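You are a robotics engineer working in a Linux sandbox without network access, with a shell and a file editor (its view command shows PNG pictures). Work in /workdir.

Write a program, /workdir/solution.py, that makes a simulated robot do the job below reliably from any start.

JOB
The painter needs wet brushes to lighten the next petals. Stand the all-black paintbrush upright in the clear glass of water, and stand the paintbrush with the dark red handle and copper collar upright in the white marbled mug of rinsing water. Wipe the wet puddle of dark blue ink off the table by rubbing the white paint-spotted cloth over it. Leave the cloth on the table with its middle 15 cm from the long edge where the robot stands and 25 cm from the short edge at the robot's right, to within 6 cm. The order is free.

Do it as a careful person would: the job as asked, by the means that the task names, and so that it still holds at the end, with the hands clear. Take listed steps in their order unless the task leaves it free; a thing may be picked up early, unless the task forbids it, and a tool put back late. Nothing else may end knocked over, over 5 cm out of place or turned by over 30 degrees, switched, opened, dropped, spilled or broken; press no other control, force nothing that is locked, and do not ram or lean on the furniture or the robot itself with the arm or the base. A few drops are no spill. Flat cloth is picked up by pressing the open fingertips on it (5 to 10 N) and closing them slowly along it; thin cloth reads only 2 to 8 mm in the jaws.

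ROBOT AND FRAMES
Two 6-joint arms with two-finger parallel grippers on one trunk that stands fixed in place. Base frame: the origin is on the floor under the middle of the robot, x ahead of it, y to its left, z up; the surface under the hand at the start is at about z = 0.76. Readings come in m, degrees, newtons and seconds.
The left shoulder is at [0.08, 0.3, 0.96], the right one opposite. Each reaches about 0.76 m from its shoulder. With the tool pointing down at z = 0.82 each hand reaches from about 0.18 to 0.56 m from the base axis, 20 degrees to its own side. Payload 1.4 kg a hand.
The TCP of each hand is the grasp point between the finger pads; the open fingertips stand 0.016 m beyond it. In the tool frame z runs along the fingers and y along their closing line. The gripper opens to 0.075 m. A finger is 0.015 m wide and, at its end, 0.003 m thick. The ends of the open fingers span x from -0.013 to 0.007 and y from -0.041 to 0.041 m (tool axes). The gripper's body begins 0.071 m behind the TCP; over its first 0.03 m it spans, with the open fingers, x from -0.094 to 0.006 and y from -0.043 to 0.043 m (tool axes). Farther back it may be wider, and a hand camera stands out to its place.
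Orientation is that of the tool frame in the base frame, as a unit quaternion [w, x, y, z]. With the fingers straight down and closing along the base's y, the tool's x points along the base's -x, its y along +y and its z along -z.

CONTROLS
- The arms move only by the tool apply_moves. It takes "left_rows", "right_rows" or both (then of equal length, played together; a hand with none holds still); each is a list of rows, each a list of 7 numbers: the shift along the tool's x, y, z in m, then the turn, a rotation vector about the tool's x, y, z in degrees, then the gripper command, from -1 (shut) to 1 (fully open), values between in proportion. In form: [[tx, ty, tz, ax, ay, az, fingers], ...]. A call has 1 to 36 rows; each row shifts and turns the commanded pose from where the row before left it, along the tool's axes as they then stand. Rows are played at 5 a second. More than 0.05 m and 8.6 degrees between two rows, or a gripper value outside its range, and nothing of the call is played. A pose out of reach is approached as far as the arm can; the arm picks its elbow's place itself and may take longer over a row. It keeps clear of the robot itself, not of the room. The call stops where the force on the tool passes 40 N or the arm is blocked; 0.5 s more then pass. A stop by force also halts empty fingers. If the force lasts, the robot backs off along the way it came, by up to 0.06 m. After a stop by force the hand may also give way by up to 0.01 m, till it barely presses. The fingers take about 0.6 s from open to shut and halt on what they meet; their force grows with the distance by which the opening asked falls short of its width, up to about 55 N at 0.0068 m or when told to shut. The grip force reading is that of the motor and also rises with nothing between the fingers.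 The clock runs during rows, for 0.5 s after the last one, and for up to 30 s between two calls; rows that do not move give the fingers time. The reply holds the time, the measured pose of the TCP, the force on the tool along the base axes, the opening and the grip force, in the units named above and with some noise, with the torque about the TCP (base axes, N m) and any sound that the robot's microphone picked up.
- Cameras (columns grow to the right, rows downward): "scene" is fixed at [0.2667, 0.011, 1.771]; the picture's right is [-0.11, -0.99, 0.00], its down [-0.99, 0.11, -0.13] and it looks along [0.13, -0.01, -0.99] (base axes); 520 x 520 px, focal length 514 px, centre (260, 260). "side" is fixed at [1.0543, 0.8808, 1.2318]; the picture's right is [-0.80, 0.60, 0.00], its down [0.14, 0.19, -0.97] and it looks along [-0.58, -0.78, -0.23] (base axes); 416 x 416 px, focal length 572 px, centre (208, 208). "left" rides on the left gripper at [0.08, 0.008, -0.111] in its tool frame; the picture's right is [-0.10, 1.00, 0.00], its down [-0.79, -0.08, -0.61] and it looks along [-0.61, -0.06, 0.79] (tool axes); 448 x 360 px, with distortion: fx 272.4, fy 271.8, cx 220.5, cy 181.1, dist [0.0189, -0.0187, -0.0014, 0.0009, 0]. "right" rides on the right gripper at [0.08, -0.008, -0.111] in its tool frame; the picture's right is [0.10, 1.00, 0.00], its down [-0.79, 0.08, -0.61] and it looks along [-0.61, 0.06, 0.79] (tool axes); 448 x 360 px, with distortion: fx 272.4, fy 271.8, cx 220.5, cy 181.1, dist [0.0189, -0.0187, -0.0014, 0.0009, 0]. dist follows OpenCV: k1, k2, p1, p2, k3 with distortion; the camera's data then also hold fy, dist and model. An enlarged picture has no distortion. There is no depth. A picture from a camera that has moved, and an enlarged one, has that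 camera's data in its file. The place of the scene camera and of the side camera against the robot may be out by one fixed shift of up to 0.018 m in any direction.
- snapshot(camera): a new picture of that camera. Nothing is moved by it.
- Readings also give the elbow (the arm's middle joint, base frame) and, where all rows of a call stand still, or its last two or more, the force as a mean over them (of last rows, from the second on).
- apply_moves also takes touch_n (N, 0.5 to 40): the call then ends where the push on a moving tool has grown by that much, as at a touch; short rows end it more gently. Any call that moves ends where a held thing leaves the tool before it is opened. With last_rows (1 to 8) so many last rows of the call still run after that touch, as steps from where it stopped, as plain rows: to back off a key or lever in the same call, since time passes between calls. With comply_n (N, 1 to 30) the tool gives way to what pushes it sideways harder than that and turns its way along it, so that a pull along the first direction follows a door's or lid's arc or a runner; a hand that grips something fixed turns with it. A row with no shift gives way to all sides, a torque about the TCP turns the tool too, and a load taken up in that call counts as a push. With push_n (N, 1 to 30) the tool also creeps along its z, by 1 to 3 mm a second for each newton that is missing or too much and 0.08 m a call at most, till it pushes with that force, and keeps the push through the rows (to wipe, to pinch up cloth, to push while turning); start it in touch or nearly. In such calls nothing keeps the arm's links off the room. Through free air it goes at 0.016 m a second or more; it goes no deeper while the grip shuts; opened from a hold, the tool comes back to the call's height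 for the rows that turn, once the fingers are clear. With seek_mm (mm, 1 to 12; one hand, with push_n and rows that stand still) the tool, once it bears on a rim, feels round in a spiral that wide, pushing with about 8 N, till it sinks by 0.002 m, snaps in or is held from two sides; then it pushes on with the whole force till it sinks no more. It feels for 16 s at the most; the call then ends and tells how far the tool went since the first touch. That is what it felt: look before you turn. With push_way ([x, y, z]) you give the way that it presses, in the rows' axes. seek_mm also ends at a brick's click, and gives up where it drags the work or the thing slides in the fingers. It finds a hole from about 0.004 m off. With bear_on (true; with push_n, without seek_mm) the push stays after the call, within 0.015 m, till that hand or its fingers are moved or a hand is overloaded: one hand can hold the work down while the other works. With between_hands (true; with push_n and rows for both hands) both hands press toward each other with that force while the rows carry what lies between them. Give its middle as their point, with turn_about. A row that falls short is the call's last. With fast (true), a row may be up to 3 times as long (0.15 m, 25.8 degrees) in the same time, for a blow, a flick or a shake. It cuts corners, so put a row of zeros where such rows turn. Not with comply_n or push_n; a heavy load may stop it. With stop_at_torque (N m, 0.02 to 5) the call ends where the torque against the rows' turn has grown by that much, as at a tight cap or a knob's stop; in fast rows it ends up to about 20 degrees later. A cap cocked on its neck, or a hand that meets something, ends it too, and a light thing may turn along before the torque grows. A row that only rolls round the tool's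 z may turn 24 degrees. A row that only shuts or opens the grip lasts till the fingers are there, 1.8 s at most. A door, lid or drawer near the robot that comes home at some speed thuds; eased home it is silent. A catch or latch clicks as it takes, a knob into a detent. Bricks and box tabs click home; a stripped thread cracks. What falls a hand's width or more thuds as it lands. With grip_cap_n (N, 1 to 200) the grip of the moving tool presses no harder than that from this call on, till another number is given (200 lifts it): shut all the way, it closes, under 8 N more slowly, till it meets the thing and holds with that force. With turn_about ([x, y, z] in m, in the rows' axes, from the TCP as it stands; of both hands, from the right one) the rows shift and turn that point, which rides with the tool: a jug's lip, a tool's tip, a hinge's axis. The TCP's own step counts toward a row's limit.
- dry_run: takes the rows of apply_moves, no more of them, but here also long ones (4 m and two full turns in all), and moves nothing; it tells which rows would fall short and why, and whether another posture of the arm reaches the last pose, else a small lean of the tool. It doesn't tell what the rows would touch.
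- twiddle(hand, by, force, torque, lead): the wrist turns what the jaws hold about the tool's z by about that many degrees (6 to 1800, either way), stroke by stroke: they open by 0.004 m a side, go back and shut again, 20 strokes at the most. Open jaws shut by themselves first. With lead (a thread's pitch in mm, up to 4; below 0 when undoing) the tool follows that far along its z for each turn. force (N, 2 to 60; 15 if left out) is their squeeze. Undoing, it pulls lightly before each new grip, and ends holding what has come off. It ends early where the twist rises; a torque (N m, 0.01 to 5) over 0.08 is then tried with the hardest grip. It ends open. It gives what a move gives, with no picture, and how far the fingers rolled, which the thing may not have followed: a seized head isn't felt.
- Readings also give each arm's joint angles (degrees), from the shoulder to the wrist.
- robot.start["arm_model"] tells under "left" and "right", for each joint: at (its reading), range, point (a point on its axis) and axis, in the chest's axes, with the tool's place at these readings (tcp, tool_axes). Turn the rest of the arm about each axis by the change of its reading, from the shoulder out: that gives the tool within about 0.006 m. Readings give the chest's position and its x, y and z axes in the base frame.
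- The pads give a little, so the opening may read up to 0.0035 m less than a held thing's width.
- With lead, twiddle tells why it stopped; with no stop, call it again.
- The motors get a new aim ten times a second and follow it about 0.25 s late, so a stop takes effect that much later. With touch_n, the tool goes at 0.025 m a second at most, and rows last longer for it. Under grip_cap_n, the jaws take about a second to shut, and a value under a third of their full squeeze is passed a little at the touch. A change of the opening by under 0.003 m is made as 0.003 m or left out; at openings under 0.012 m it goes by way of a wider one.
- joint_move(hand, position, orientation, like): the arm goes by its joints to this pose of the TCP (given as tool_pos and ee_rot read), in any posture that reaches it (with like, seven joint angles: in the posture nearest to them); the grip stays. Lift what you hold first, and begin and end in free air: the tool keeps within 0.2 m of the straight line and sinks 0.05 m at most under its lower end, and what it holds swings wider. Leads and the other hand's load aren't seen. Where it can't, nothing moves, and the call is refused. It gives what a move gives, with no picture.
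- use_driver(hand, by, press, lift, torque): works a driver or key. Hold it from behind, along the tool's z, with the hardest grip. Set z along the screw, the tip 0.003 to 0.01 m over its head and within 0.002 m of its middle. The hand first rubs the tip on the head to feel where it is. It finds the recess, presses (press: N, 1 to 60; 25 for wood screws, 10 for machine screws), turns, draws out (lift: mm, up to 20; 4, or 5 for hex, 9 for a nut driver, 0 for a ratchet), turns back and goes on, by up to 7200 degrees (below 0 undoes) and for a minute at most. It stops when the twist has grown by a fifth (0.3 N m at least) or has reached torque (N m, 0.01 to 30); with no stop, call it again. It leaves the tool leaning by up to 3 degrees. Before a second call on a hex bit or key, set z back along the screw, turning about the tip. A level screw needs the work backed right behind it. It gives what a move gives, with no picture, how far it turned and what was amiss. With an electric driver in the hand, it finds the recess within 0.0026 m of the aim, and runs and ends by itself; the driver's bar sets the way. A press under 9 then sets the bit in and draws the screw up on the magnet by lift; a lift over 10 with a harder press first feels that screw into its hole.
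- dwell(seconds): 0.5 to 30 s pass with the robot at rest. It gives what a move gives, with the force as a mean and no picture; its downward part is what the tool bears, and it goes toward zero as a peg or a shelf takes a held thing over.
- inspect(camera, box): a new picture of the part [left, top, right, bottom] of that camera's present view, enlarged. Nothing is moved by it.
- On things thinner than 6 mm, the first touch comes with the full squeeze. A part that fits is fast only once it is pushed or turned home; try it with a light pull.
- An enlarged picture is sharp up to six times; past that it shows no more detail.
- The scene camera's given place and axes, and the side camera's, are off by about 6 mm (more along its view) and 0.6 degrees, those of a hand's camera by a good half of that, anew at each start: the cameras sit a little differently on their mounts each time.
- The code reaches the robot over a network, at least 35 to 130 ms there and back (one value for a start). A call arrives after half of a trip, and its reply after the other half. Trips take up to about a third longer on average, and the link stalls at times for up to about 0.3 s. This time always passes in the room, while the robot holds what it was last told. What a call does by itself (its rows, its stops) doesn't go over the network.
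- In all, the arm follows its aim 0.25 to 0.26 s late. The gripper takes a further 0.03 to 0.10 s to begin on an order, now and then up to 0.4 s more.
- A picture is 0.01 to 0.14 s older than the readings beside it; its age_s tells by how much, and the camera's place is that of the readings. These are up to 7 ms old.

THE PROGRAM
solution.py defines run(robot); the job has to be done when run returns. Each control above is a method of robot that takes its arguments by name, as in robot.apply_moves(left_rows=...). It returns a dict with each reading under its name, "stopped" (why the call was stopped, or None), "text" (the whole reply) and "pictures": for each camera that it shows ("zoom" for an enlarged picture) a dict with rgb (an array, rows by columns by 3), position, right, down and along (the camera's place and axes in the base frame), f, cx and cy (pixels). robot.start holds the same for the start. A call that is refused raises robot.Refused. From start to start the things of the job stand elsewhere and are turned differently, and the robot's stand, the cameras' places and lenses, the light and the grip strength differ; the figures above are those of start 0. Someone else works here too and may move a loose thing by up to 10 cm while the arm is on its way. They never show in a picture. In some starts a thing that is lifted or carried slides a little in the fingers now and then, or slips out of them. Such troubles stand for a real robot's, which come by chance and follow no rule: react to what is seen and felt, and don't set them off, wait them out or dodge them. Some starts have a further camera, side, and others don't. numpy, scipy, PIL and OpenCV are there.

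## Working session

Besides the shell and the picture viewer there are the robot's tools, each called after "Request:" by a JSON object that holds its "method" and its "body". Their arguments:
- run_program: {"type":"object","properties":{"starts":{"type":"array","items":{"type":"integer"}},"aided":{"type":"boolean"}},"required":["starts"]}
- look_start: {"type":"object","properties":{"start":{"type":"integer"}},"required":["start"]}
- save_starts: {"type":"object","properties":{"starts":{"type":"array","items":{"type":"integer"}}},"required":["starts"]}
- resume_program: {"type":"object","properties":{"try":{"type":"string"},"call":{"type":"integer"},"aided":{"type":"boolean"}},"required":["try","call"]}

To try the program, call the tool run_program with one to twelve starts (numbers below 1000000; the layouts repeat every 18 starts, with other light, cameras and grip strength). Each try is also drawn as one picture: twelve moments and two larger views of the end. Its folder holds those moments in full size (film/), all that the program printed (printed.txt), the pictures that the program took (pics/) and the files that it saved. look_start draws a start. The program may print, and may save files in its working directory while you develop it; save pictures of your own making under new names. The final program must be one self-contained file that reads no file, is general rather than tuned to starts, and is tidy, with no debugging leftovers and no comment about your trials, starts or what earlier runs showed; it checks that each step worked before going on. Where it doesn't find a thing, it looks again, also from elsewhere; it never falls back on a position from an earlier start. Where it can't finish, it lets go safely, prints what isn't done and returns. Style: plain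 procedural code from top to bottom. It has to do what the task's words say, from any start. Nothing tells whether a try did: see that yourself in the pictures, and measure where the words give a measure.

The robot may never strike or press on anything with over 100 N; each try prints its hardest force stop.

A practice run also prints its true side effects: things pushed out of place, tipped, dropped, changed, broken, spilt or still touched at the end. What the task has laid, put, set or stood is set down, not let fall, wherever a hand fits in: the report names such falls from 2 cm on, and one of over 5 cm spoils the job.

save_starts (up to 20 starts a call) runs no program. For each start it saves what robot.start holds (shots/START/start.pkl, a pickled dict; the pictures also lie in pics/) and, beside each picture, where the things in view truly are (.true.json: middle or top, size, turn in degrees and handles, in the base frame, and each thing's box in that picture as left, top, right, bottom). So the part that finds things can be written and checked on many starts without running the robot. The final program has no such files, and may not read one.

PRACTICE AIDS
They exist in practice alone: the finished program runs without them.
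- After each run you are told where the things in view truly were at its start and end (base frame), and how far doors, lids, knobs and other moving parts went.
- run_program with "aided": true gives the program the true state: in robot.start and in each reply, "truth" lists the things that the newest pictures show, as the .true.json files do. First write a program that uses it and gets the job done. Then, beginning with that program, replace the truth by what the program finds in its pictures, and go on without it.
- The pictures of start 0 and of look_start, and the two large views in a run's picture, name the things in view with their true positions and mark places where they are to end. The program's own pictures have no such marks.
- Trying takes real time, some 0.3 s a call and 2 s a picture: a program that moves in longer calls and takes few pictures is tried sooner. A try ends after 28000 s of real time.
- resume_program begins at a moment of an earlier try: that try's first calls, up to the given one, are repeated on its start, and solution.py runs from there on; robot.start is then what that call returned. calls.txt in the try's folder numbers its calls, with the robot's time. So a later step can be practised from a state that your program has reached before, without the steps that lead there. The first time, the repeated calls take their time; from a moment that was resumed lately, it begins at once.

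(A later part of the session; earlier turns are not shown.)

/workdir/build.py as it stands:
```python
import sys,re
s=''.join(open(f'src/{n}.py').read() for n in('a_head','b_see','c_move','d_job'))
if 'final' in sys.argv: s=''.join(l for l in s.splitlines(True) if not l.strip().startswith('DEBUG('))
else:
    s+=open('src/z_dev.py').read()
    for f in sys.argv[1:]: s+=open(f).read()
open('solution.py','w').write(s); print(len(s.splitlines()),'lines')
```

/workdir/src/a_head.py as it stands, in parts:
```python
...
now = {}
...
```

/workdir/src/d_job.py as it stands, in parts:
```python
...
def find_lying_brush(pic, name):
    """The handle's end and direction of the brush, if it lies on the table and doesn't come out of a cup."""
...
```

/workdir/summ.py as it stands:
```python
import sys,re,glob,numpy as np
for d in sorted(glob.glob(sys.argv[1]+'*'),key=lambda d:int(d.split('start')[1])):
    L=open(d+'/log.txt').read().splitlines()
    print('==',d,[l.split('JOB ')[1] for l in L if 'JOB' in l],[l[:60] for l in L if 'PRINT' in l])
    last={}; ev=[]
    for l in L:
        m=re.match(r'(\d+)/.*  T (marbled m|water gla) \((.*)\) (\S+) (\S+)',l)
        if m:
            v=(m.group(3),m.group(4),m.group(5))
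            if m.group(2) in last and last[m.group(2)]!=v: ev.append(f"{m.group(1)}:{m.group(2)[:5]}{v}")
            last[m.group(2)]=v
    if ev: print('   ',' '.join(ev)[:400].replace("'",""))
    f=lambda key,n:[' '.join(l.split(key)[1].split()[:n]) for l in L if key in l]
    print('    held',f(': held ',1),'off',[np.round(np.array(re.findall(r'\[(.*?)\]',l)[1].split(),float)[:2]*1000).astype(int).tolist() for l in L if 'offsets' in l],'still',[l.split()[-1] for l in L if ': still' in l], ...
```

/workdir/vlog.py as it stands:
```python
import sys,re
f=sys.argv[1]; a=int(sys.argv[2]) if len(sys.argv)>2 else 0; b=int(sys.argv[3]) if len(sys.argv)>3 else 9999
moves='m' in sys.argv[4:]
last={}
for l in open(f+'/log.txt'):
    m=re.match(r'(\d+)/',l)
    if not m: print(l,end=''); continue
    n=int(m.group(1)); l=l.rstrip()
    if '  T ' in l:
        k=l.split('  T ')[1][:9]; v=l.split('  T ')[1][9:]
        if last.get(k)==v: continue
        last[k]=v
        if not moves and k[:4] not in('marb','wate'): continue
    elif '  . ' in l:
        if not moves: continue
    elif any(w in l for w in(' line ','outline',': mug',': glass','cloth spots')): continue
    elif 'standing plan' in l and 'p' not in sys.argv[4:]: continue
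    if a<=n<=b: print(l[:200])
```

Request:
{"method": "run_program", "body": {"starts": [577215,14,15,999983,271828,13], "aided": true}}

```text
start 577215: the program ran to its end; ended at 255 s after 135 calls; force stops 0; side effects: none; picture: runs/019_start577215/film.png
truly, at the start (base frame, m): black round brush middle [0.326, 0.12, 0.764], turned -90.0 degrees; water glass middle [0.51, -0.13, 0.806], turned -175.0 degrees; dark red round brush middle [0.371, 0.05, 0.764], turned -90.0 degrees; marbled mug middle [0.597, 0.097, 0.807], turned 88.0 degrees; blotting cloth middle [0.363, -0.222, 0.763], its own corners [[0.271, -0.143, 0.763], [0.284, -0.31, 0.763], [0.45, -0.299, 0.766], [0.438, -0.133, 0.763]], 100% lying open; white table top [0.725, 0.3, 0.76], turned -90.0 degrees; burnt sienna paint pan middle [0.551, 0.288, 0.766], turned -101.0 degrees; blue grey paint pan middle [0.544, 0.25, 0.766], turned -101.0 degrees; sap green paint pan middle [0.558, 0.326, 0.766], turned -101.0 degrees; lamp black paint pan middle [0.537, 0.212, 0.766], turned -101.0 degrees; turquoise paint pan middle [0.566, 0.364, 0.766], turned -101.0 degrees; folding palette middle [0.574, 0.303, 0.766], turned -101.0 degrees; brush tuft middle [0.426, 0.12, 0.764], turned to -0.0 degrees (shut 0.0, open 75.0); scarlet paint pan middle [0.59, 0.281, 0.766], turned -101.0 degrees; rose paint pan middle [0.582, 0.243, 0.766], turned -101.0 degrees; orange paint pan middle [0.597, 0.319, 0.766], turned -101.0 degrees
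truly, at the end (base frame, m): black round brush middle [0.528, -0.162, 0.86], turned -152.0 degrees; water glass middle [0.51, -0.13, 0.806], turned -175.0 degrees; dark red round brush middle [0.624, 0.073, 0.852], turned 103.0 degrees; marbled mug middle [0.598, 0.097, 0.807], turned 88.0 degrees; blotting cloth middle [0.379, -0.204, 0.765], its own corners [[0.309, -0.114, 0.767], [0.296, -0.28, 0.763], [0.463, -0.283, 0.766], [0.44, -0.12, 0.763]], 91% lying open; white table top [0.725, 0.3, 0.76], turned -90.0 degrees; eraser middle [0.58, 0.57, 0.766], turned -20.0 degrees
truly, parts that move: brush tuft turns from 0 (shut) to 75 (open) degrees: -0 at the start, -1.4 to 54 on the way, -1.4 at the end; brush tuft turns from 0 (shut) to 75 (open) degrees: 0 at the start, 0 to 0 on the way, 0 at the end; brush tuft turns from 0 (shut) to 75 (open) degrees: -0 at the start, -0 to -0 on the way, -0 at the end; brush tuft turns from 0 (shut) to 75 (open) degrees: 0 at the start, 0 to 0 on the way, 0 at the end; brush tuft turns from 0 (shut) to 75 (open) degrees: 0 at the start, 0 to 0 on the way, 0 at the end; brush tuft turns from 0 (shut) to 75 (open) degrees: -0 at the start, -0 to -0 on the way, -0 at the end; brush tuft turns from 0 (shut) to 75 (open) degrees: -0 at the start, -0 to -0 on the way, -0 at the end; brush tuft turns from 0 (shut) to 75 (open) degrees: -0.1 at the start, -0.1 to -0.1 on the way, -0.1 at the end

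start 14: the program ran to its end; ended at 221 s after 131 calls; force stops 0; side effects: none; picture: runs/019_start14/film.png
truly, at the start (base frame, m): black round brush middle [0.326, 0.12, 0.764], turned -90.0 degrees; water glass middle [0.668, -0.065, 0.806], turned -85.0 degrees; dark red round brush middle [0.371, 0.05, 0.764], turned -90.0 degrees; marbled mug middle [0.555, 0.07, 0.807], turned -39.0 degrees; blotting cloth middle [0.363, -0.222, 0.763], its own corners [[0.271, -0.143, 0.763], [0.284, -0.31, 0.763], [0.45, -0.299, 0.766], [0.438, -0.133, 0.763]], 100% lying open; white table top [0.725, 0.3, 0.76], turned -90.0 degrees; blue grey paint pan middle [0.544, 0.25, 0.766], turned -101.0 degrees; burnt sienna paint pan middle [0.551, 0.288, 0.766], turned -101.0 degrees; lamp black paint pan middle [0.537, 0.212, 0.766], turned -101.0 degrees; sap green paint pan middle [0.558, 0.326, 0.766], turned -101.0 degrees; folding palette middle [0.574, 0.303, 0.766], turned -101.0 degrees; turquoise paint pan middle [0.566, 0.364, 0.766], turned -101.0 degrees; brush tuft middle [0.426, 0.12, 0.764], turned to -0.0 degrees (shut 0.0, open 75.0); rose paint pan middle [0.582, 0.243, 0.766], turned -101.0 degrees; scarlet paint pan middle [0.59, 0.281, 0.766], turned -101.0 degrees; violet paint pan middle [0.575, 0.205, 0.766], turned -101.0 degrees
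truly, at the end (base frame, m): black round brush middle [0.704, -0.059, 0.859], turned 98.0 degrees; water glass middle [0.668, -0.065, 0.806], turned -85.0 degrees; dark red round brush middle [0.561, 0.102, 0.853], turned 126.0 degrees; marbled mug middle [0.555, 0.07, 0.807], turned -40.0 degrees; blotting cloth middle [0.379, -0.198, 0.769], its own corners [[0.289, -0.119, 0.763], [0.324, -0.279, 0.764], [0.482, -0.245, 0.766], [0.43, -0.134, 0.763]], 76% lying open; white table top [0.725, 0.3, 0.76], turned -90.0 degrees; eraser middle [0.58, 0.57, 0.766], turned -20.0 degrees; graphite pencil middle [0.59, 0.645, 0.764], turned 4.0 degrees; ultramarine paint pan middle [0.573, 0.401, 0.766], turned -101.0 degrees
truly, parts that move: brush tuft turns from 0 (shut) to 75 (open) degrees: -0 at the start, -0 to -0 on the way, -0 at the end; brush tuft turns from 0 (shut) to 75 (open) degrees: 0 at the start, 0 to 0 on the way, 0 at the end; brush tuft turns from 0 (shut) to 75 (open) degrees: -0 at the start, -0 to -0 on the way, -0 at the end; brush tuft turns from 0 (shut) to 75 (open) degrees: -0 at the start, -0 to -0 on the way, -0 at the end; brush tuft turns from 0 (shut) to 75 (open) degrees: -0 at the start, -0 to -0 on the way, -0 at the end; brush tuft turns from 0 (shut) to 75 (open) degrees: 0.1 at the start, 0.1 to 0.1 on the way, 0.1 at the end; brush tuft turns from 0 (shut) to 75 (open) degrees: 0.1 at the start, 0.1 to 0.1 on the way, 0.1 at the end; brush tuft turns from 0 (shut) to 75 (open) degrees: 0.1 at the start, 0.1 to 0.1 on the way, 0.1 at the end

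start 15: the program ran to its end; ended at 216 s after 128 calls; force stops 0; side effects: none; picture: runs/019_start15/film.png
truly, at the start (base frame, m): black round brush middle [0.276, 0.07, 0.764], turned -90.0 degrees; water glass middle [0.523, -0.243, 0.806], turned 90.0 degrees; dark red round brush middle [0.321, 0.0, 0.764], turned -90.0 degrees; marbled mug middle [0.483, 0.067, 0.807], turned -173.0 degrees; blotting cloth middle [0.313, -0.272, 0.763], its own corners [[0.221, -0.193, 0.763], [0.234, -0.36, 0.763], [0.4, -0.349, 0.766], [0.388, -0.183, 0.763]], 100% lying open; white table top [0.675, 0.25, 0.76], turned -90.0 degrees; sap green paint pan middle [0.508, 0.276, 0.766], turned -101.0 degrees; turquoise paint pan middle [0.516, 0.314, 0.766], turned -101.0 degrees; burnt sienna paint pan middle [0.501, 0.238, 0.766], turned -101.0 degrees; ultramarine paint pan middle [0.523, 0.351, 0.766], turned -101.0 degrees; folding palette middle [0.524, 0.253, 0.766], turned -101.0 degrees; blue grey paint pan middle [0.494, 0.2, 0.766], turned -101.0 degrees; orange paint pan middle [0.547, 0.269, 0.766], turned -101.0 degrees; yellow ochre paint pan middle [0.554, 0.306, 0.766], turned -101.0 degrees; scarlet paint pan middle [0.54, 0.231, 0.766], turned -101.0 degrees; lamp black paint pan middle [0.487, 0.162, 0.766], turned -101.0 degrees
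truly, at the end (base frame, m): black round brush middle [0.551, -0.22, 0.858], turned -145.0 degrees; water glass middle [0.523, -0.243, 0.806], turned 90.0 degrees; dark red round brush middle [0.526, 0.076, 0.853], turned 123.0 degrees; marbled mug middle [0.483, 0.067, 0.807], turned -173.0 degrees; blotting cloth middle [0.325, -0.242, 0.768], its own corners [[0.231, -0.233, 0.763], [0.252, -0.307, 0.763], [0.417, -0.295, 0.767], [0.342, -0.156, 0.763]], 70% lying open; white table top [0.675, 0.25, 0.76], turned -90.0 degrees; eraser middle [0.53, 0.52, 0.766], turned -20.0 degrees; ultramarine paint pan middle [0.523, 0.351, 0.766], turned -101.0 degrees
truly, parts that move: brush tuft turns from 0 (shut) to 75 (open) degrees: 0 at the start, -0.3 to 2.7 on the way, -0.1 at the end; brush tuft turns from 0 (shut) to 75 (open) degrees: 0 at the start, 0 to 0 on the way, 0 at the end; brush tuft turns from 0 (shut) to 75 (open) degrees: -0 at the start, -0 to -0 on the way, -0 at the end; brush tuft turns from 0 (shut) to 75 (open) degrees: -0 at the start, -0 to -0 on the way, -0 at the end; brush tuft turns from 0 (shut) to 75 (open) degrees: -0 at the start, -0 to -0 on the way, -0 at the end; brush tuft turns from 0 (shut) to 75 (open) degrees: -0 at the start, -0 to -0 on the way, -0 at the end; palette lid turns from 0 (shut) to 180 (open) degrees: 180 at the start, 180 to 180 on the way, 180 at the end

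start 999983: the program ran to its end; ended at 242 s after 126 calls; force stops 0; side effects: none; picture: runs/019_start999983/film.png
truly, at the start (base frame, m): black round brush middle [0.376, 0.12, 0.764], turned -90.0 degrees; water glass middle [0.681, -0.07, 0.806], turned -84.0 degrees; dark red round brush middle [0.421, 0.05, 0.764], turned -90.0 degrees; marbled mug middle [0.653, 0.066, 0.807], turned -79.0 degrees; blotting cloth middle [0.413, -0.222, 0.763], its own corners [[0.321, -0.143, 0.763], [0.334, -0.31, 0.763], [0.5, -0.299, 0.766], [0.488, -0.133, 0.763]], 100% lying open; white table top [0.775, 0.3, 0.76], turned -90.0 degrees; brush tuft middle [0.476, 0.12, 0.764], turned to -0.0 degrees (shut 0.0, open 75.0); blue grey paint pan middle [0.594, 0.25, 0.766], turned -101.0 degrees; burnt sienna paint pan middle [0.601, 0.288, 0.766], turned -101.0 degrees; lamp black paint pan middle [0.587, 0.212, 0.766], turned -101.0 degrees; sap green paint pan middle [0.608, 0.326, 0.766], turned -101.0 degrees; turquoise paint pan middle [0.616, 0.364, 0.766], turned -101.0 degrees; folding palette middle [0.624, 0.303, 0.766], turned -101.0 degrees; rose paint pan middle [0.632, 0.243, 0.766], turned -101.0 degrees; scarlet paint pan middle [0.64, 0.281, 0.766], turned -101.0 degrees; violet paint pan middle [0.625, 0.205, 0.766], turned -101.0 degrees
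truly, at the end (base frame, m): black round brush middle [0.712, -0.088, 0.858], turned 139.0 degrees; water glass middle [0.681, -0.07, 0.806], turned -84.0 degrees; dark red round brush middle [0.677, 0.073, 0.852], turned 106.0 degrees; marbled mug middle [0.653, 0.066, 0.807], turned -79.0 degrees; blotting cloth middle [0.422, -0.216, 0.768], its own corners [[0.321, -0.178, 0.768], [0.352, -0.297, 0.763], [0.516, -0.274, 0.766], [0.463, -0.121, 0.763]], 85% lying open; white table top [0.775, 0.3, 0.76], turned -90.0 degrees
truly, parts that move: brush tuft turns from 0 (shut) to 75 (open) degrees: -0 at the start, -0 to -0 on the way, -0 at the end; brush tuft turns from 0 (shut) to 75 (open) degrees: 0 at the start, 0 to 0 on the way, 0 at the end; brush tuft turns from 0 (shut) to 75 (open) degrees: -0 at the start, -0 to -0 on the way, -0 at the end; brush tuft turns from 0 (shut) to 75 (open) degrees: -0 at the start, -0 to -0 on the way, -0 at the end; brush tuft turns from 0 (shut) to 75 (open) degrees: -0 at the start, -0 to -0 on the way, -0 at the end; brush tuft turns from 0 (shut) to 75 (open) degrees: -0 at the start, -0 to -0 on the way, -0 at the end; brush tuft turns from 0 (shut) to 75 (open) degrees: -0.1 at the start, -0.1 to -0.1 on the way, -0.1 at the end; brush tuft turns from 0 (shut) to 75 (open) degrees: -0.1 at the start, -0.1 to -0.1 on the way, -0.1 at the end

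start 271828: the program ran to its end; ended at 242 s after 127 calls; force stops 0; side effects: none; picture: runs/019_start271828/film.png
truly, at the start (base frame, m): black round brush middle [0.376, 0.12, 0.764], turned -90.0 degrees; water glass middle [0.565, -0.204, 0.806], turned -152.0 degrees; dark red round brush middle [0.421, 0.05, 0.764], turned -90.0 degrees; marbled mug middle [0.73, -0.052, 0.807], turned -33.0 degrees; blotting cloth middle [0.413, -0.222, 0.763], its own corners [[0.321, -0.143, 0.763], [0.334, -0.31, 0.763], [0.5, -0.299, 0.766], [0.488, -0.133, 0.763]], 100% lying open; white table top [0.775, 0.3, 0.76], turned -90.0 degrees; brush tuft middle [0.476, 0.12, 0.764], turned to -0.0 degrees (shut 0.0, open 75.0); blue grey paint pan middle [0.594, 0.25, 0.766], turned -101.0 degrees; burnt sienna paint pan middle [0.601, 0.288, 0.766], turned -101.0 degrees; lamp black paint pan middle [0.587, 0.212, 0.766], turned -101.0 degrees; sap green paint pan middle [0.608, 0.326, 0.766], turned -101.0 degrees; turquoise paint pan middle [0.616, 0.364, 0.766], turned -101.0 degrees; folding palette middle [0.624, 0.303, 0.766], turned -101.0 degrees; rose paint pan middle [0.632, 0.243, 0.766], turned -101.0 degrees; scarlet paint pan middle [0.64, 0.281, 0.766], turned -101.0 degrees; violet paint pan middle [0.625, 0.205, 0.766], turned -101.0 degrees
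truly, at the end (base frame, m): black round brush middle [0.599, -0.215, 0.858], turned 140.0 degrees; water glass middle [0.565, -0.204, 0.806], turned -152.0 degrees; dark red round brush middle [0.743, -0.06, 0.856], turned 91.0 degrees; marbled mug middle [0.73, -0.052, 0.807], turned -32.0 degrees; blotting cloth middle [0.427, -0.205, 0.765], its own corners [[0.371, -0.11, 0.763], [0.337, -0.274, 0.763], [0.502, -0.288, 0.765], [0.493, -0.124, 0.763]], 91% lying open; white table top [0.775, 0.3, 0.76], turned -90.0 degrees
truly, parts that move: brush tuft turns from 0 (shut) to 75 (open) degrees: -0 at the start, -0.1 to 64.1 on the way, -0 at the end; brush tuft turns from 0 (shut) to 75 (open) degrees: 0 at the start, 0 to 0 on the way, 0 at the end; brush tuft turns from 0 (shut) to 75 (open) degrees: -0 at the start, -0 to -0 on the way, -0 at the end; brush tuft turns from 0 (shut) to 75 (open) degrees: -0 at the start, -0 to -0 on the way, -0 at the end; brush tuft turns from 0 (shut) to 75 (open) degrees: -0 at the start, -0 to -0 on the way, -0 at the end; brush tuft turns from 0 (shut) to 75 (open) degrees: -0.1 at the start, -0.1 to -0.1 on the way, -0.1 at the end; brush tuft turns from 0 (shut) to 75 (open) degrees: 0 at the start, 0 to 0 on the way, 0 at the end; brush tuft turns from 0 (shut) to 75 (open) degrees: -0.1 at the start, -0.1 to -0.1 on the way, -0.1 at the end

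start 13: the program ran to its end; ended at 236 s after 131 calls; force stops 0; side effects: none; picture: runs/019_start13/film.png
truly, at the start (base frame, m): black round brush middle [0.326, 0.07, 0.764], turned -90.0 degrees; water glass middle [0.678, -0.09, 0.806], turned -148.0 degrees; dark red round brush middle [0.371, 0.0, 0.764], turned -90.0 degrees; marbled mug middle [0.531, 0.046, 0.807], turned 86.0 degrees; blotting cloth middle [0.363, -0.272, 0.763], its own corners [[0.271, -0.193, 0.763], [0.284, -0.36, 0.763], [0.45, -0.349, 0.766], [0.438, -0.183, 0.763]], 100% lying open; white table top [0.725, 0.25, 0.76], turned -90.0 degrees; sap green paint pan middle [0.558, 0.276, 0.766], turned -101.0 degrees; burnt sienna paint pan middle [0.551, 0.238, 0.766], turned -101.0 degrees; turquoise paint pan middle [0.566, 0.314, 0.766], turned -101.0 degrees; blue grey paint pan middle [0.544, 0.2, 0.766], turned -101.0 degrees; ultramarine paint pan middle [0.573, 0.351, 0.766], turned -101.0 degrees; folding palette middle [0.574, 0.253, 0.766], turned -101.0 degrees; lamp black paint pan middle [0.537, 0.162, 0.766], turned -101.0 degrees; orange paint pan middle [0.597, 0.269, 0.766], turned -101.0 degrees; scarlet paint pan middle [0.59, 0.231, 0.766], turned -101.0 degrees; yellow ochre paint pan middle [0.604, 0.306, 0.766], turned -101.0 degrees
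truly, at the end (base frame, m): black round brush middle [0.664, -0.123, 0.859], turned 132.0 degrees; water glass middle [0.678, -0.09, 0.806], turned -148.0 degrees; dark red round brush middle [0.558, 0.03, 0.853], turned 120.0 degrees; marbled mug middle [0.531, 0.046, 0.807], turned 86.0 degrees; blotting cloth middle [0.385, -0.245, 0.77], its own corners [[0.309, -0.161, 0.764], [0.331, -0.324, 0.763], [0.48, -0.303, 0.766], [0.421, -0.172, 0.763]], 71% lying open; white table top [0.725, 0.25, 0.76], turned -90.0 degrees; eraser middle [0.58, 0.52, 0.766], turned -20.0 degrees; graphite pencil middle [0.59, 0.595, 0.764], turned 4.0 degrees
truly, parts that move: brush tuft turns from 0 (shut) to 75 (open) degrees: 0 at the start, 0 to 0 on the way, 0 at the end; brush tuft turns from 0 (shut) to 75 (open) degrees: -0 at the start, -0 to -0 on the way, -0 at the end; brush tuft turns from 0 (shut) to 75 (open) degrees: -0.1 at the start, -0.1 to -0.1 on the way, -0.1 at the end; brush tuft turns from 0 (shut) to 75 (open) degrees: -0.1 at the start, -0.1 to -0.1 on the way, -0.1 at the end; brush tuft turns from 0 (shut) to 75 (open) degrees: -0.1 at the start, -0.1 to -0.1 on the way, -0.1 at the end; brush tuft turns from 0 (shut) to 75 (open) degrees: -0.1 at the start, -0.1 to -0.1 on the way, -0.1 at the end; brush tuft turns from 0 (shut) to 75 (open) degrees: -0.1 at the start, -0.1 to -0.1 on the way, -0.1 at the end; brush tuft turns from 0 (shut) to 75 (open) degrees: -0.1 at the start, -0.1 to -0.1 on the way, -0.1 at the end
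```

```bash
cd /workdir && python3 summ.py runs/019; python3 tmp/deepstat.py 019 | sort -k2,2 -s; python3 vlog.py runs/019_start271828 30 50 m
```

```text
== runs/019_start13 ['puddle', 'cloth_place', 'red', 'ink', 'black'] []
    held ['0.905', '0.896'] off [[2, 6], [5, 7]] still ['0.92', '0.796', '0.829', '1.06', '1.06'] pinch ['0.0062'] st ['0.998', '1', '0.998'] plan ['18.5', '10.2']
== runs/019_start14 ['puddle', 'cloth_place', 'red', 'ink', 'black'] []
    39:marbl(0.555 0.07 0.808, -40, 0) 40:marbl(0.555 0.07 0.807, -40, 0)
    held ['0.878', '0.845'] off [[2, -16], [-8, -18]] still ['0.935', '0.974', '0.775', '1.01', '1.04'] pinch ['0.0045'] st ['0.999', '1', '0.999'] plan ['14.3', '9.62']
== runs/019_start15 ['puddle', 'cloth_place', 'red', 'ink', 'black'] []
    held ['0.904', '0.872'] off [[-3, 8], [3, 15]] still ['0.927', '0.804', '0.757', '1.01', '1.01'] pinch ['0.0081'] st ['0.998', '0.969', '0.998'] plan ['28.4', '44.1']
== runs/019_start271828 ['puddle', 'cloth_place', 'red', 'ink', 'black'] []
    35:marbl(0.73 -0.052 0.807, -32, 0)
    held ['0.867', '0.905'] off [[3, -5], [2, -5]] still ['0.942', '0.857', '0.699', '1.05', '1.05'] pinch ['0.0067'] st ['0.997', '1', '0.997'] plan ['22.1', '4.53']
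== runs/019_start577215 ['puddle', 'cloth_place', 'red', 'ink', 'black'] []
    41:marbl(0.598 0.097 0.807, 88, 0)
    held ['0.877', '0.883'] off [[-7, 7], [-11, 7]] still ['0.952', '0.774', '0.749', '1.03', '1.12'] pinch ['0.0078'] st ['0.999', '1', '0.999'] plan ['11.1', '9.26']
== runs/019_start999983 ['puddle', 'cloth_place', 'red', 'ink', 'black'] []
    held ['0.87', '0.854'] off [[-16, 4], [-19, 3]] still ['0.937', '0.807', '0.78', '0.949', '0.968'] pinch ['0.0084'] st ['0.999', '0.999', '0.999'] plan ['22.6', '3.31']
019_start13      bla sw  30 sd  -90 [ 0.68 -0.09]  | along   22 across   -6 dx   12 dy  -19 z 0.991 lean  13 cup 0 | along   10 across   -3 dx    5 dy   -9 z 0.892 lean  13 cup 0
019_start14      bla sw  30 sd  -90 [ 0.67 -0.06]  | along   29 across   17 dx   33 dy   -5 z 0.964 lean  12 cup 0 | along   21 across   17 dx   27 dy    0 z 0.880 lean  11 cup 0
019_start15      bla sw  45 sd    0 [ 0.52 -0.24]  | along   16 across   -0 dx   10 dy   12 z 0.987 lean  10 cup 0 | along   10 across   -3 dx    8 dy    6 z 0.891 lean  10 cup 0
019_start13      red sw   0 sd  -35 [0.53 0.05]  | along   22 across  -20 dx   22 dy  -20 z 0.986 lean  13 cup 0 | along   11 across  -20 dx   11 dy  -20 z 0.873 lean  12 cup 0
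019_start14      red sw -30 sd   65 [0.56 0.07]  | along   49 across   11 dx    5 dy   50 z 0.971 lean  19 cup 0 | along   34 across    7 dx    4 dy   35 z 0.856 lean  19 cup 0
019_start15      red sw  15 sd  -35 [0.48 0.07]  | along   44 across   -6 dx   43 dy   10 z 0.983 lean  12 cup 0 | along   33 across   -8 dx   34 dy    4 z 0.868 lean  11 cup 0
019_start271828  bla sw  45 sd  -90 [ 0.56 -0.2 ]  | along   26 across    3 dx   23 dy  -12 z 0.981 lean  13 cup 0 | along   16 across    1 dx   14 dy   -8 z 0.890 lean  13 cup 0
019_start577215  bla sw  45 sd  -90 [ 0.51 -0.13]  | along   35 across    0 dx   32 dy  -14 z 0.975 lean  18 cup 0 | along   26 across   -4 dx   22 dy  -14 z 0.881 lean  18 cup 0
019_start999983  bla sw  30 sd  -90 [ 0.68 -0.07]  | along   25 across    5 dx   23 dy  -12 z 0.968 lean  19 cup 0 | along   26 across    2 dx   21 dy  -15 z 0.878 lean  19 cup 0
019_start271828  red sw   0 sd -110 [ 0.73 -0.05]  | along   18 across    9 dx    9 dy  -18 z 0.985 lean  11 cup 0 | along    6 across    9 dx    9 dy   -6 z 0.868 lean  11 cup 0
019_start577215  red sw   0 sd  -65 [0.6 0.1]  | along   50 across   -9 dx   39 dy  -32 z 0.971 lean  17 cup 0 | along   36 across  -12 dx   26 dy  -28 z 0.852 lean  16 cup 0
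019_start999983  red sw   0 sd  -65 [0.65 0.07]  | along   21 across   16 dx   26 dy    2 z 0.976 lean  19 cup 0 | along   19 across   13 dx   23 dy    1 z 0.854 lean  20 cup 0
30/57.6:   . r 33 () [0.625 -0.132 1.02] (-4.2 -0.2 0.8) 0.0047 [13 26 0 91 -7 78 8]
30/57.6:   T dark red  (0.635 -0.124 0.978) 114 168
31/65.0:   T dark red  (0.635 -0.124 0.977) 114 168
31/65.0: cup [-0.001 -0.001 0]
31/65.0: held 0.867 0.846 0.956 0.01104 0.08991 -0.002 3 -0.004907
31/65.0: offsets [0.005517 -0.00104 0] [0.00327 -0.004951 -1.11e-16]
32/65.0:   . r 1 () [0.624 -0.132 1.02] (-4.7 -2.1 -1.9) 0.0047 [13 26 0 90 -6 78 8]
32/65.0:   T dark red  (0.634 -0.124 0.976) 113 168
33/66.0:   . r 6 () [0.728 -0.0735 1.03] (-12.5 -4.5 -3.9) 0.0047 [16 61 0 28 21 81 9]
33/66.0:   T dark red  (0.739 -0.07 0.984) 114 169
34/67.9:   T dark red  (0.739 -0.07 0.985) 114 169
34/67.9: still 0.733 3.96e+05 0.942
35/67.9:   . r 11 () [0.726 -0.0613 0.92] (0.6 1.1 2) 0.0047 [18 60 0 55 -6 83 9]
35/67.9:   T dark red  (0.738 -0.059 0.872) 113 169
35/67.9:   T marbled m (0.73 -0.052 0.807) -32 0
36/70.8:   . r 1 () [0.727 -0.0611 0.915] (1.3 -1.1 1.9) 0.0047 [18 61 0 56 -8 83 9]
36/70.8:   T dark red  (0.739 -0.058 0.868) 114 169
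37/71.6: still 0.262 1.33e+05 0.857
38/71.6:   . r 16 (push_n push_way) [0.731 -0.0543 0.9] (-2.2 -1.3 4.3) 0.0047 [18 63 0 57 -13 83 10]
38/71.6:   T dark red  (0.744 -0.052 0.853) 114 169
39/75.5:   . r 1 () [0.731 -0.0541 0.9] (-12.6 -5.9 1.5) 0.0047 [18 63 0 57 -13 83 10]
40/76.3:   . r 1 () [0.731 -0.0543 0.901] (-3.6 -1.6 0.8) 0.0047 [18 63 0 56 -12 83 10]
41/77.1:   . r 1 () [0.73 -0.0542 0.901] (-4.2 -1.2 0.4) 0.0047 [18 63 0 56 -11 84 10]
41/77.1:   T dark red  (0.743 -0.052 0.854) 114 169
42/77.9:   . r 1 () [0.731 -0.0549 0.902] (-0.9 -1.2 0.8) 0.0168 [18 63 0 56 -12 84 10]
42/77.9:   T dark red  (0.743 -0.051 0.86) 88 156
43/79.3:   . r 1 () [0.725 -0.0548 0.893] (-3.9 -1.6 -0.3) 0.0257 [18 63 0 56 -9 84 10]
43/79.3:   T dark red  (0.744 -0.058 0.856) 90 150
44/80.6:   . r 1 () [0.725 -0.0552 0.892] (-4.8 -1.4 -1.2) 0.0377 [18 63 0 56 -8 84 10]
44/80.6:   T dark red  (0.743 -0.06 0.856) 91 150
45/82.0:   . r 1 () [0.725 -0.0547 0.896] (-2.1 0 -0.8) 0.0527 [18 63 0 54 -7 84 10]
46/83.2:   . r 1 () [0.725 -0.0547 0.897] (2 -0.4 -0.9) 0.0678 [18 63 0 54 -6 84 10]
47/84.6:   . r 10 () [0.638 -0.0922 1.03] (-1 0.3 -3.2) 0.0678 [17 30 0 83 -4 82 9]
49/88.2:   . r 3 () [0.638 -0.0921 1.03] (-0.6 0 -2.9) 0.0678 [17 31 0 83 -4 82 9]
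50/89.4:   . r 2 () [0.638 -0.0926 1.06] (-2.8 0.1 -3) 0.0678 [17 30 0 77 2 82 9]
```

```bash
cd /workdir && python3 vlog.py runs/019_start15 0 40 m p | cut -c1-170 | sed -n '1,12p;/standing plan/,$p' | tail -32; python3 vlog.py runs/019_start14 28 40 m p | cut -c1-170; grep shift runs/019_start{14,15,577215,13}/log.txt; ls runs/019_start15/pics | head -40
```

```text
23/44.0:   . r 3 () [0.278 0.0089 0.801] (1.2 3.3 0.6) 0.038 [61 31 0 108 41 90 -110]
24/45.2: handle 0.902 ([-0.001052 -0.001973 0] -1.5 0.05369 0.005)
25/45.2:   . r 1 () [0.278 0.0053 0.799] (0 2.2 1.4) 0.038 [61 31 0 109 40 90 -110]
26/46.0:   . r 14 (push_n) [0.278 0.0067 0.776] (-1 0.5 4.9) 0.038 [61 34 0 110 36 90 -110]
27/49.3:   . r 8 (grip_cap_n) [0.281 0.0142 0.776] (-0.7 -1.1 4.7) 0.0052 [61 34 0 111 34 90 -111]
27/49.3:   T dark red  (0.323 0.006 0.764) -97 89
28/53.5:   . r 3 (grip_cap_n) [0.281 0.0143 0.776] (-2.1 -1.3 3.8) 0.0052 [61 34 0 111 34 90 -111]
28/54.6: hold {name:red end:[-0.05515 3.506e-19 0.0125] way:[1 -6.722e-18 0]} 0.0052
29/54.6:   . r 5 () [0.28 0.0089 0.881] (-2.3 -3.4 -2) 0.0049 [61 26 0 95 62 90 -110]
29/54.6:   T dark red  (0.32 0 0.868) -97 91
29/56.2: standing plan right 10.9 1.8 15 -35 210 0.12 0.506 0.04825
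30/56.2:   . r 33 () [0.41 0.0104 1.02] (-1.2 0.6 1.7) 0.0049 [34 1 0 131 -33 68 3]
30/56.2:   T dark red  (0.415 0.019 0.978) 143 169
31/63.5: cup [-0.001 0.001 0]
31/63.5: held 0.904 0.915 0.984 0.0127 0.0822 -0.01 1.5 0.0028
31/63.5: offsets [-0.002272 0.008808 0] [-0.002536 0.007991 0]
32/63.5:   . r 1 () [0.408 0.0085 1.02] (-1.9 0.8 -3.3) 0.0049 [34 1 0 131 -31 68 3]
32/63.5:   T dark red  (0.412 0.017 0.97) 143 167
33/64.4:   . r 7 () [0.521 0.0681 1.04] (-7.7 -3.2 -1.2) 0.0049 [32 25 0 98 -24 66 3]
33/64.4:   T dark red  (0.525 0.079 0.99) 144 169
34/66.4:   . r 1 () [0.524 0.0669 1.03] (-4.6 -3.2 -0.1) 0.0049 [32 26 0 97 -22 66 2]
34/66.4:   T dark red  (0.526 0.077 0.983) 143 168
35/67.1: still 0.772 5.25e+05 0.927
36/67.1:   . r 11 () [0.513 0.0628 0.913] (0.6 0.8 2.6) 0.0049 [32 37 0 110 -47 66 2]
36/67.1:   T dark red  (0.517 0.071 0.868) 143 168
37/70.0:   . r 1 () [0.511 0.063 0.913] (2.7 0.7 2.5) 0.0049 [32 37 0 111 -49 66 2]
37/70.0:   T dark red  (0.517 0.071 0.868) 143 169
38/70.8: still 0.413 3.13e+05 0.804
39/70.8:   . r 16 (push_n push_way) [0.509 0.0625 0.897] (0 -1.2 4.1) 0.0049 [32 40 0 113 -56 66 2]
39/70.8:   T dark red  (0.516 0.071 0.854) 142 169
40/74.6:   . r 1 () [0.509 0.0624 0.898] (0.9 1 1) 0.0049 [32 40 0 113 -55 66 2]
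40/74.6:   T dark red  (0.516 0.07 0.854) 142 169
28/50.7:   . r 8 (grip_cap_n) [0.325 0.0735 0.787] (-1.8 -0.6 5.2) 0.0053 [64 44 0 93 37 101 -108]
28/50.7:   T dark red  (0.373 0.059 0.764) -96 89
29/55.0:   . r 3 (grip_cap_n) [0.325 0.0734 0.787] (-2 -2.5 5) 0.005 [64 44 0 93 37 101 -108]
29/56.2: hold {name:red end:[-0.05437 5.29e-19 0.00158] way:[0.978 -1.007e-17 0.208]} 0.005
30/56.2:   . r 5 () [0.303 0.0678 0.883] (1.9 4.3 -2.1) 0.0048 [66 36 0 81 62 101 -106]
30/56.2:   T dark red  (0.351 0.052 0.856) -96 91
30/57.8: standing plan right 9.44 3.23 -30 65 150 0.16 0.481 0.05831
31/57.8:   . r 22 () [0.407 0.191 1.03] (-1.2 -5.9 -1.3) 0.0048 [68 46 0 56 21 148 17]
31/57.8:   T dark red  (0.429 0.174 0.966) 103 160
32/62.9:   . r 1 () [0.408 0.194 1.01] (-1.1 -5.1 -0.6) 0.0048 [68 47 0 56 20 148 18]
32/62.9:   T dark red  (0.43 0.176 0.953) 103 160
33/63.6: cup [-0.001 0 0]
33/63.6: held 0.878 0.923 0.988 0.01306 0.07955 0.014 -3 0.01345
33/63.6: offsets [0.005155 -0.01587 0] [0.002404 -0.01631 0]
34/63.6:   . r 1 () [0.409 0.195 1.03] (1.6 2.8 0.8) 0.0048 [68 47 0 52 23 148 17]
34/63.6:   T dark red  (0.431 0.178 0.969) 103 161
35/64.6:   . r 8 () [0.541 0.135 1.03] (-10.5 -12.1 -3.1) 0.0048 [52 51 0 48 14 134 5]
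35/64.6:   T dark red  (0.56 0.12 0.971) 103 161
36/66.9: still 0.569 3.95e+05 0.935
37/66.9:   . r 11 () [0.54 0.123 0.914] (-4 -2.2 2.9) 0.0048 [51 53 0 72 -11 134 5]
37/66.9:   T dark red  (0.559 0.105 0.856) 103 161
38/69.7: still 0.388 3.02e+05 0.974
39/69.7:   . r 16 (push_n push_way) [0.542 0.12 0.907] (-0.9 0.4 3.6) 0.0048 [51 53 0 75 -16 134 4]
39/69.7:   T dark red  (0.561 0.102 0.85) 104 161
39/69.7:   T marbled m (0.555 0.07 0.808) -40 0
40/73.5:   . r 1 () [0.542 0.12 0.907] (0 1 1.6) 0.0048 [51 53 0 74 -16 134 4]
40/73.5:   T marbled m (0.555 0.07 0.807) -40 0
runs/019_start14/log.txt:10/21.6: shift [-0.009317 -0.006066 -2.22e-16] 768 848
runs/019_start15/log.txt:10/20.9: shift [-0.01649 0.01572 -2.22e-16] 769 842
runs/019_start577215/log.txt:10/20.9: shift [-0.002556 0.03201 0] 756 746
runs/019_start13/log.txt:10/21.4: shift [0.01186 0.006074 -2.22e-16] 714 776
000_left.json
000_left.png
000_right.json
000_right.png
000_scene.json
000_scene.png
000_side.json
000_side.png
010_scene.json
010_scene.png
013_right.json
013_right.png
019_scene.json
019_scene.png
021_scene.json
021_scene.png
022_zoom.json
022_zoom.png
023_zoom.json
023_zoom.png
027_right.json
027_right.png
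029_right.json
029_right.png
039_zoom.json
039_zoom.png
043_zoom.json
043_zoom.png
047_zoom.json
047_zoom.png
065_scene.json
065_scene.png
066_zoom.json
066_zoom.png
067_zoom.json
067_zoom.png
068_zoom.json
068_zoom.png
069_zoom.json
069_zoom.png
```

```bash
cd /workdir && cat tmp/hook_drop.py; cat > tmp/hook_left.py <<'EOF'

_plan_pick, _plan_grasp = plan_pick, plan_grasp
def plan_pick(name, end, way):
    global plan_grasp
    def biased(hand, *a, **k):
        c, R = _plan_grasp(hand, *a, **k)
        return c + 70 * (hand == "right"), R
    plan_grasp = biased
    try:
        return _plan_pick(name, end, way)
    finally:
        plan_grasp = _plan_grasp
_in = in_cloths_way
def in_cloths_way(name):
    return find_lying_brush(now["whole"]["scene"], name) is not None
EOF
python3 build.py tmp/hook_left.py
```

```text
# forced slips: open the jaws for a moment at a chosen point of each brush's first carry
_travel, _drops = travel, set()
def travel(hand, goal, grip=None):
    hold = now["hold"].get(hand)
    if hold and hold["name"] not in _drops:
        _drops.add(hold["name"])
        rng = np.random.default_rng(int(abs(now["robot"].start["pictures"]["scene"]["position"][0]) * 1e6) + len(_drops))
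        share = rng.uniform(0.25, 1.0)
        start = posture(hand)
        _travel(hand, start + share * (goal - start))
        DEBUG("FORCED DROP", hold["name"], share)
        stay(hand, 1, grip=-0.4)
        stay(hand, 3, grip=-1)
    _travel(hand, goal, grip)
1241 lines
```

Request:
{"method": "run_program", "body": {"starts": [0,13,16], "aided": true}}

```text
start 0: the program ran to its end; ended at 242 s after 146 calls; force stops 0; side effects: none; picture: runs/020_start0/film.png
truly, at the start (base frame, m): black round brush middle [0.326, 0.07, 0.764], turned -90.0 degrees; water glass middle [0.592, -0.152, 0.806], turned -117.0 degrees; dark red round brush middle [0.371, 0.0, 0.764], turned -90.0 degrees; marbled mug middle [0.533, 0.047, 0.807], turned -2.0 degrees; blotting cloth middle [0.363, -0.272, 0.763], its own corners [[0.271, -0.193, 0.763], [0.284, -0.36, 0.763], [0.45, -0.349, 0.766], [0.438, -0.183, 0.763]], 100% lying open; white table top [0.725, 0.25, 0.76], turned -90.0 degrees; sap green paint pan middle [0.558, 0.276, 0.766], turned -101.0 degrees; burnt sienna paint pan middle [0.551, 0.238, 0.766], turned -101.0 degrees; turquoise paint pan middle [0.566, 0.314, 0.766], turned -101.0 degrees; blue grey paint pan middle [0.544, 0.2, 0.766], turned -101.0 degrees; ultramarine paint pan middle [0.573, 0.351, 0.766], turned -101.0 degrees; folding palette middle [0.574, 0.253, 0.766], turned -101.0 degrees; lamp black paint pan middle [0.537, 0.162, 0.766], turned -101.0 degrees; orange paint pan middle [0.597, 0.269, 0.766], turned -101.0 degrees; scarlet paint pan middle [0.59, 0.231, 0.766], turned -101.0 degrees; yellow ochre paint pan middle [0.604, 0.306, 0.766], turned -101.0 degrees
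truly, at the end (base frame, m): black round brush middle [0.6, -0.188, 0.861], turned 53.0 degrees; water glass middle [0.592, -0.152, 0.806], turned -117.0 degrees; dark red round brush middle [0.545, 0.043, 0.852], turned 48.0 degrees; marbled mug middle [0.533, 0.047, 0.807], turned -2.0 degrees; blotting cloth middle [0.379, -0.248, 0.77], its own corners [[0.317, -0.155, 0.764], [0.317, -0.318, 0.763], [0.463, -0.317, 0.766], [0.426, -0.174, 0.763]], 69% lying open; white table top [0.725, 0.25, 0.76], turned -90.0 degrees
truly, parts that move: brush tuft turns from 0 (shut) to 75 (open) degrees: -0 at the start, -39.9 to 0.1 on the way, -0.8 at the end; brush tuft turns from 0 (shut) to 75 (open) degrees: 0 at the start, 0 to 0 on the way, 0 at the end; brush tuft turns from 0 (shut) to 75 (open) degrees: -0 at the start, -0 to -0 on the way, -0 at the end; brush tuft turns from 0 (shut) to 75 (open) degrees: -0 at the start, -0 to -0 on the way, -0 at the end; brush tuft turns from 0 (shut) to 75 (open) degrees: -0 at the start, -0 to -0 on the way, -0 at the end; brush tuft turns from 0 (shut) to 75 (open) degrees: 0.1 at the start, 0.1 to 0.1 on the way, 0.1 at the end; brush tuft turns from 0 (shut) to 75 (open) degrees: 0.1 at the start, 0.1 to 0.1 on the way, 0.1 at the end; brush tuft turns from 0 (shut) to 75 (open) degrees: 0.1 at the start, 0.1 to 0.1 on the way, 0.1 at the end

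start 13: the program ran to its end; ended at 421 s after 220 calls; force stops 0; side effects: none; picture: runs/020_start13/film.png
truly, at the start (base frame, m): black round brush middle [0.326, 0.07, 0.764], turned -90.0 degrees; water glass middle [0.678, -0.09, 0.806], turned -148.0 degrees; dark red round brush middle [0.371, 0.0, 0.764], turned -90.0 degrees; marbled mug middle [0.531, 0.046, 0.807], turned 86.0 degrees; blotting cloth middle [0.363, -0.272, 0.763], its own corners [[0.271, -0.193, 0.763], [0.284, -0.36, 0.763], [0.45, -0.349, 0.766], [0.438, -0.183, 0.763]], 100% lying open; white table top [0.725, 0.25, 0.76], turned -90.0 degrees; sap green paint pan middle [0.558, 0.276, 0.766], turned -101.0 degrees; burnt sienna paint pan middle [0.551, 0.238, 0.766], turned -101.0 degrees; turquoise paint pan middle [0.566, 0.314, 0.766], turned -101.0 degrees; blue grey paint pan middle [0.544, 0.2, 0.766], turned -101.0 degrees; ultramarine paint pan middle [0.573, 0.351, 0.766], turned -101.0 degrees; folding palette middle [0.574, 0.253, 0.766], turned -101.0 degrees; lamp black paint pan middle [0.537, 0.162, 0.766], turned -101.0 degrees; orange paint pan middle [0.597, 0.269, 0.766], turned -101.0 degrees; scarlet paint pan middle [0.59, 0.231, 0.766], turned -101.0 degrees; yellow ochre paint pan middle [0.604, 0.306, 0.766], turned -101.0 degrees
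truly, at the end (base frame, m): black round brush middle [0.372, 0.119, 0.765], turned -88.0 degrees; water glass middle [0.678, -0.09, 0.806], turned -148.0 degrees; dark red round brush middle [0.546, 0.006, 0.854], turned 33.0 degrees; marbled mug middle [0.531, 0.046, 0.807], turned 86.0 degrees; blotting cloth middle [0.386, -0.241, 0.769], its own corners [[0.312, -0.154, 0.764], [0.326, -0.319, 0.763], [0.477, -0.305, 0.766], [0.429, -0.172, 0.763]], 72% lying open; white table top [0.725, 0.25, 0.76], turned -90.0 degrees
truly, parts that move: brush tuft turns from 0 (shut) to 75 (open) degrees: 0 at the start, 0 to 0 on the way, 0 at the end; brush tuft turns from 0 (shut) to 75 (open) degrees: -0 at the start, -0 to -0 on the way, -0 at the end; brush tuft turns from 0 (shut) to 75 (open) degrees: 0.1 at the start, 0.1 to 0.1 on the way, 0.1 at the end; brush tuft turns from 0 (shut) to 75 (open) degrees: 0.1 at the start, 0.1 to 0.1 on the way, 0.1 at the end; brush tuft turns from 0 (shut) to 75 (open) degrees: -0.1 at the start, -0.1 to -0.1 on the way, -0.1 at the end; brush tuft turns from 0 (shut) to 75 (open) degrees: -0.1 at the start, -0.1 to -0.1 on the way, -0.1 at the end; brush tuft turns from 0 (shut) to 75 (open) degrees: -0.1 at the start, -0.1 to -0.1 on the way, -0.1 at the end; brush tuft turns from 0 (shut) to 75 (open) degrees: -0.1 at the start, -0.1 to -0.1 on the way, -0.1 at the end
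Not done: standing the black brush in the glass

start 16: the program ran to its end; ended at 236 s after 136 calls; force stops 0; side effects: none; picture: runs/020_start16/film.png
truly, at the start (base frame, m): black round brush middle [0.326, 0.12, 0.764], turned -90.0 degrees; water glass middle [0.548, -0.187, 0.806], turned 134.0 degrees; dark red round brush middle [0.371, 0.05, 0.764], turned -90.0 degrees; marbled mug middle [0.592, 0.019, 0.807], turned -40.0 degrees; blotting cloth middle [0.363, -0.222, 0.763], its own corners [[0.271, -0.143, 0.763], [0.284, -0.31, 0.763], [0.45, -0.299, 0.766], [0.438, -0.133, 0.763]], 100% lying open; white table top [0.725, 0.3, 0.76], turned -90.0 degrees; burnt sienna paint pan middle [0.551, 0.288, 0.766], turned -101.0 degrees; blue grey paint pan middle [0.544, 0.25, 0.766], turned -101.0 degrees; sap green paint pan middle [0.558, 0.326, 0.766], turned -101.0 degrees; lamp black paint pan middle [0.537, 0.212, 0.766], turned -101.0 degrees; folding palette middle [0.574, 0.303, 0.766], turned -101.0 degrees; turquoise paint pan middle [0.566, 0.364, 0.766], turned -101.0 degrees; brush tuft middle [0.426, 0.12, 0.764], turned to -0.0 degrees (shut 0.0, open 75.0); scarlet paint pan middle [0.59, 0.281, 0.766], turned -101.0 degrees; rose paint pan middle [0.582, 0.243, 0.766], turned -101.0 degrees; orange paint pan middle [0.597, 0.319, 0.766], turned -101.0 degrees
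truly, at the end (base frame, m): black round brush middle [0.584, -0.184, 0.858], turned 72.0 degrees; water glass middle [0.548, -0.187, 0.806], turned 134.0 degrees; dark red round brush middle [0.588, 0.056, 0.853], turned 144.0 degrees; marbled mug middle [0.592, 0.019, 0.807], turned -39.0 degrees; blotting cloth middle [0.373, -0.201, 0.768], its own corners [[0.277, -0.187, 0.764], [0.298, -0.258, 0.763], [0.463, -0.257, 0.766], [0.387, -0.139, 0.763]], 66% lying open; white table top [0.725, 0.3, 0.76], turned -90.0 degrees; eraser middle [0.58, 0.57, 0.766], turned -20.0 degrees
truly, parts that move: brush tuft turns from 0 (shut) to 75 (open) degrees: -0 at the start, -5.3 to 46.3 on the way, -5.2 at the end; brush tuft turns from 0 (shut) to 75 (open) degrees: 0 at the start, 0 to 0 on the way, 0 at the end; brush tuft turns from 0 (shut) to 75 (open) degrees: -0 at the start, -0 to -0 on the way, -0 at the end; brush tuft turns from 0 (shut) to 75 (open) degrees: -0.3 at the start, -0.3 to -0.3 on the way, -0.3 at the end; brush tuft turns from 0 (shut) to 75 (open) degrees: -0.3 at the start, -0.3 to -0.3 on the way, -0.3 at the end; brush tuft turns from 0 (shut) to 75 (open) degrees: -0 at the start, -0 to -0 on the way, -0 at the end; palette lid turns from 0 (shut) to 180 (open) degrees: 180 at the start, 180 to 180 on the way, 180 at the end; brush tuft turns from 0 (shut) to 75 (open) degrees: -5.3 at the start, -5.3 to -5.2 on the way, -5.2 at the end
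```

```bash
cd /workdir && python3 summ.py runs/020; grep -h "pick plan\|: lay \|JOB\|PRINT" runs/020_start13/log.txt | cut -c1-200; grep -h "pick plan" runs/020_start{0,16}/log.txt
```

```text
== runs/020_start0 ['puddle', 'cloth_place', 'red', 'black', 'ink'] []
    held ['0.87', '0.83'] off [[9, 9], [9, 22]] still ['0.953', '1.04', '0.981', '1.03', '0.791'] pinch ['0.0067'] st ['0.999', '1', '0.998'] plan ['19.4', '30.6']
== runs/020_start13 ['puddle', 'cloth_place', 'red', 'black', 'black', 'black', 'black', 'black', 'black', 'ink'] ['220/418.9: PRINT Not done: standing the black brush in the g']
    held ['0.921'] off [[-2, -2]] still ['0.929', '0.886', '0.828'] pinch ['0.007'] st ['0.996', '0.997', 'done:'] plan ['23.9', '49', '49.5', '49', '49.8', '49', '49']
== runs/020_start16 ['puddle', 'cloth_place', 'red', 'black', 'ink'] []
    39:marbl(0.592 0.019 0.807, -39, 0)
    held ['0.918', '0.923'] off [[3, -2], [-1, -4]] still ['0.975', '0.995', '1.06', '1.07', '0.752'] pinch ['0.0077'] st ['0.997', '0.989', '0.997'] plan ['23.6', '34.8']
8/15.9: JOB puddle
15/30.3: JOB cloth_place
17/32.8: JOB red
19/32.8: pick plan red [0.279 0.002307 0.764] 1 7 23.9 left 10 12 0.05 put_in_cup
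58/93.9: JOB black
59/93.9: pick plan black [0.23 0.07268 0.764] 0.5 4 49 left -180 12 0.05 lay_brush_down
68/117.2: lay [0.27 0.12 0.764] 0 6.72
80/137.3: JOB black
81/137.3: pick plan black [0.269 0.118 0.764] 3 4.47 49.5 left -177 12 0.05 lay_brush_down
90/159.7: lay [0.27 0.2 0.764] -20 1.19
102/179.9: JOB black
103/179.9: pick plan black [0.275 0.199 0.764] -18 4 49 left 162 12 0.05 lay_brush_down
112/200.9: lay [0.27 0.12 0.764] 0 7.52
124/221.2: JOB black
125/221.2: pick plan black [0.272 0.114 0.764] 2.5 4.83 49.8 left -178 12 0.05 lay_brush_down
134/243.3: lay [0.27 0.2 0.764] -20 1.23
146/263.8: JOB black
147/263.8: pick plan black [0.27 0.199 0.764] -18 4 49 left 162 12 0.05 lay_brush_down
156/285.0: lay [0.27 0.2 0.764] -20 1.06
168/305.6: JOB black
169/305.6: pick plan black [0.269 0.19 0.764] -17 4 49 left 163 12 0.05 lay_brush_down
178/327.0: lay [0.27 0.12 0.764] 0 7.45
189/347.2: JOB ink
220/418.9: PRINT Not done: standing the black brush in the glass
19/32.0: pick plan red [0.286 -0.005 0.764] 0 8.07 19.4 left 12 12 0.05 put_in_cup
62/94.0: pick plan black [0.236 0.067 0.764] 0 4.03 30.6 left 12 12 0.065 put_in_cup
19/33.0: pick plan red [0.282 0.05732 0.764] -0.5 4 23.6 left 14.5 12 0.05 put_in_cup
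61/96.6: pick plan black [0.232 0.128 0.764] -0.5 4 34.8 left 17.5 12 0.065 put_in_cup
```

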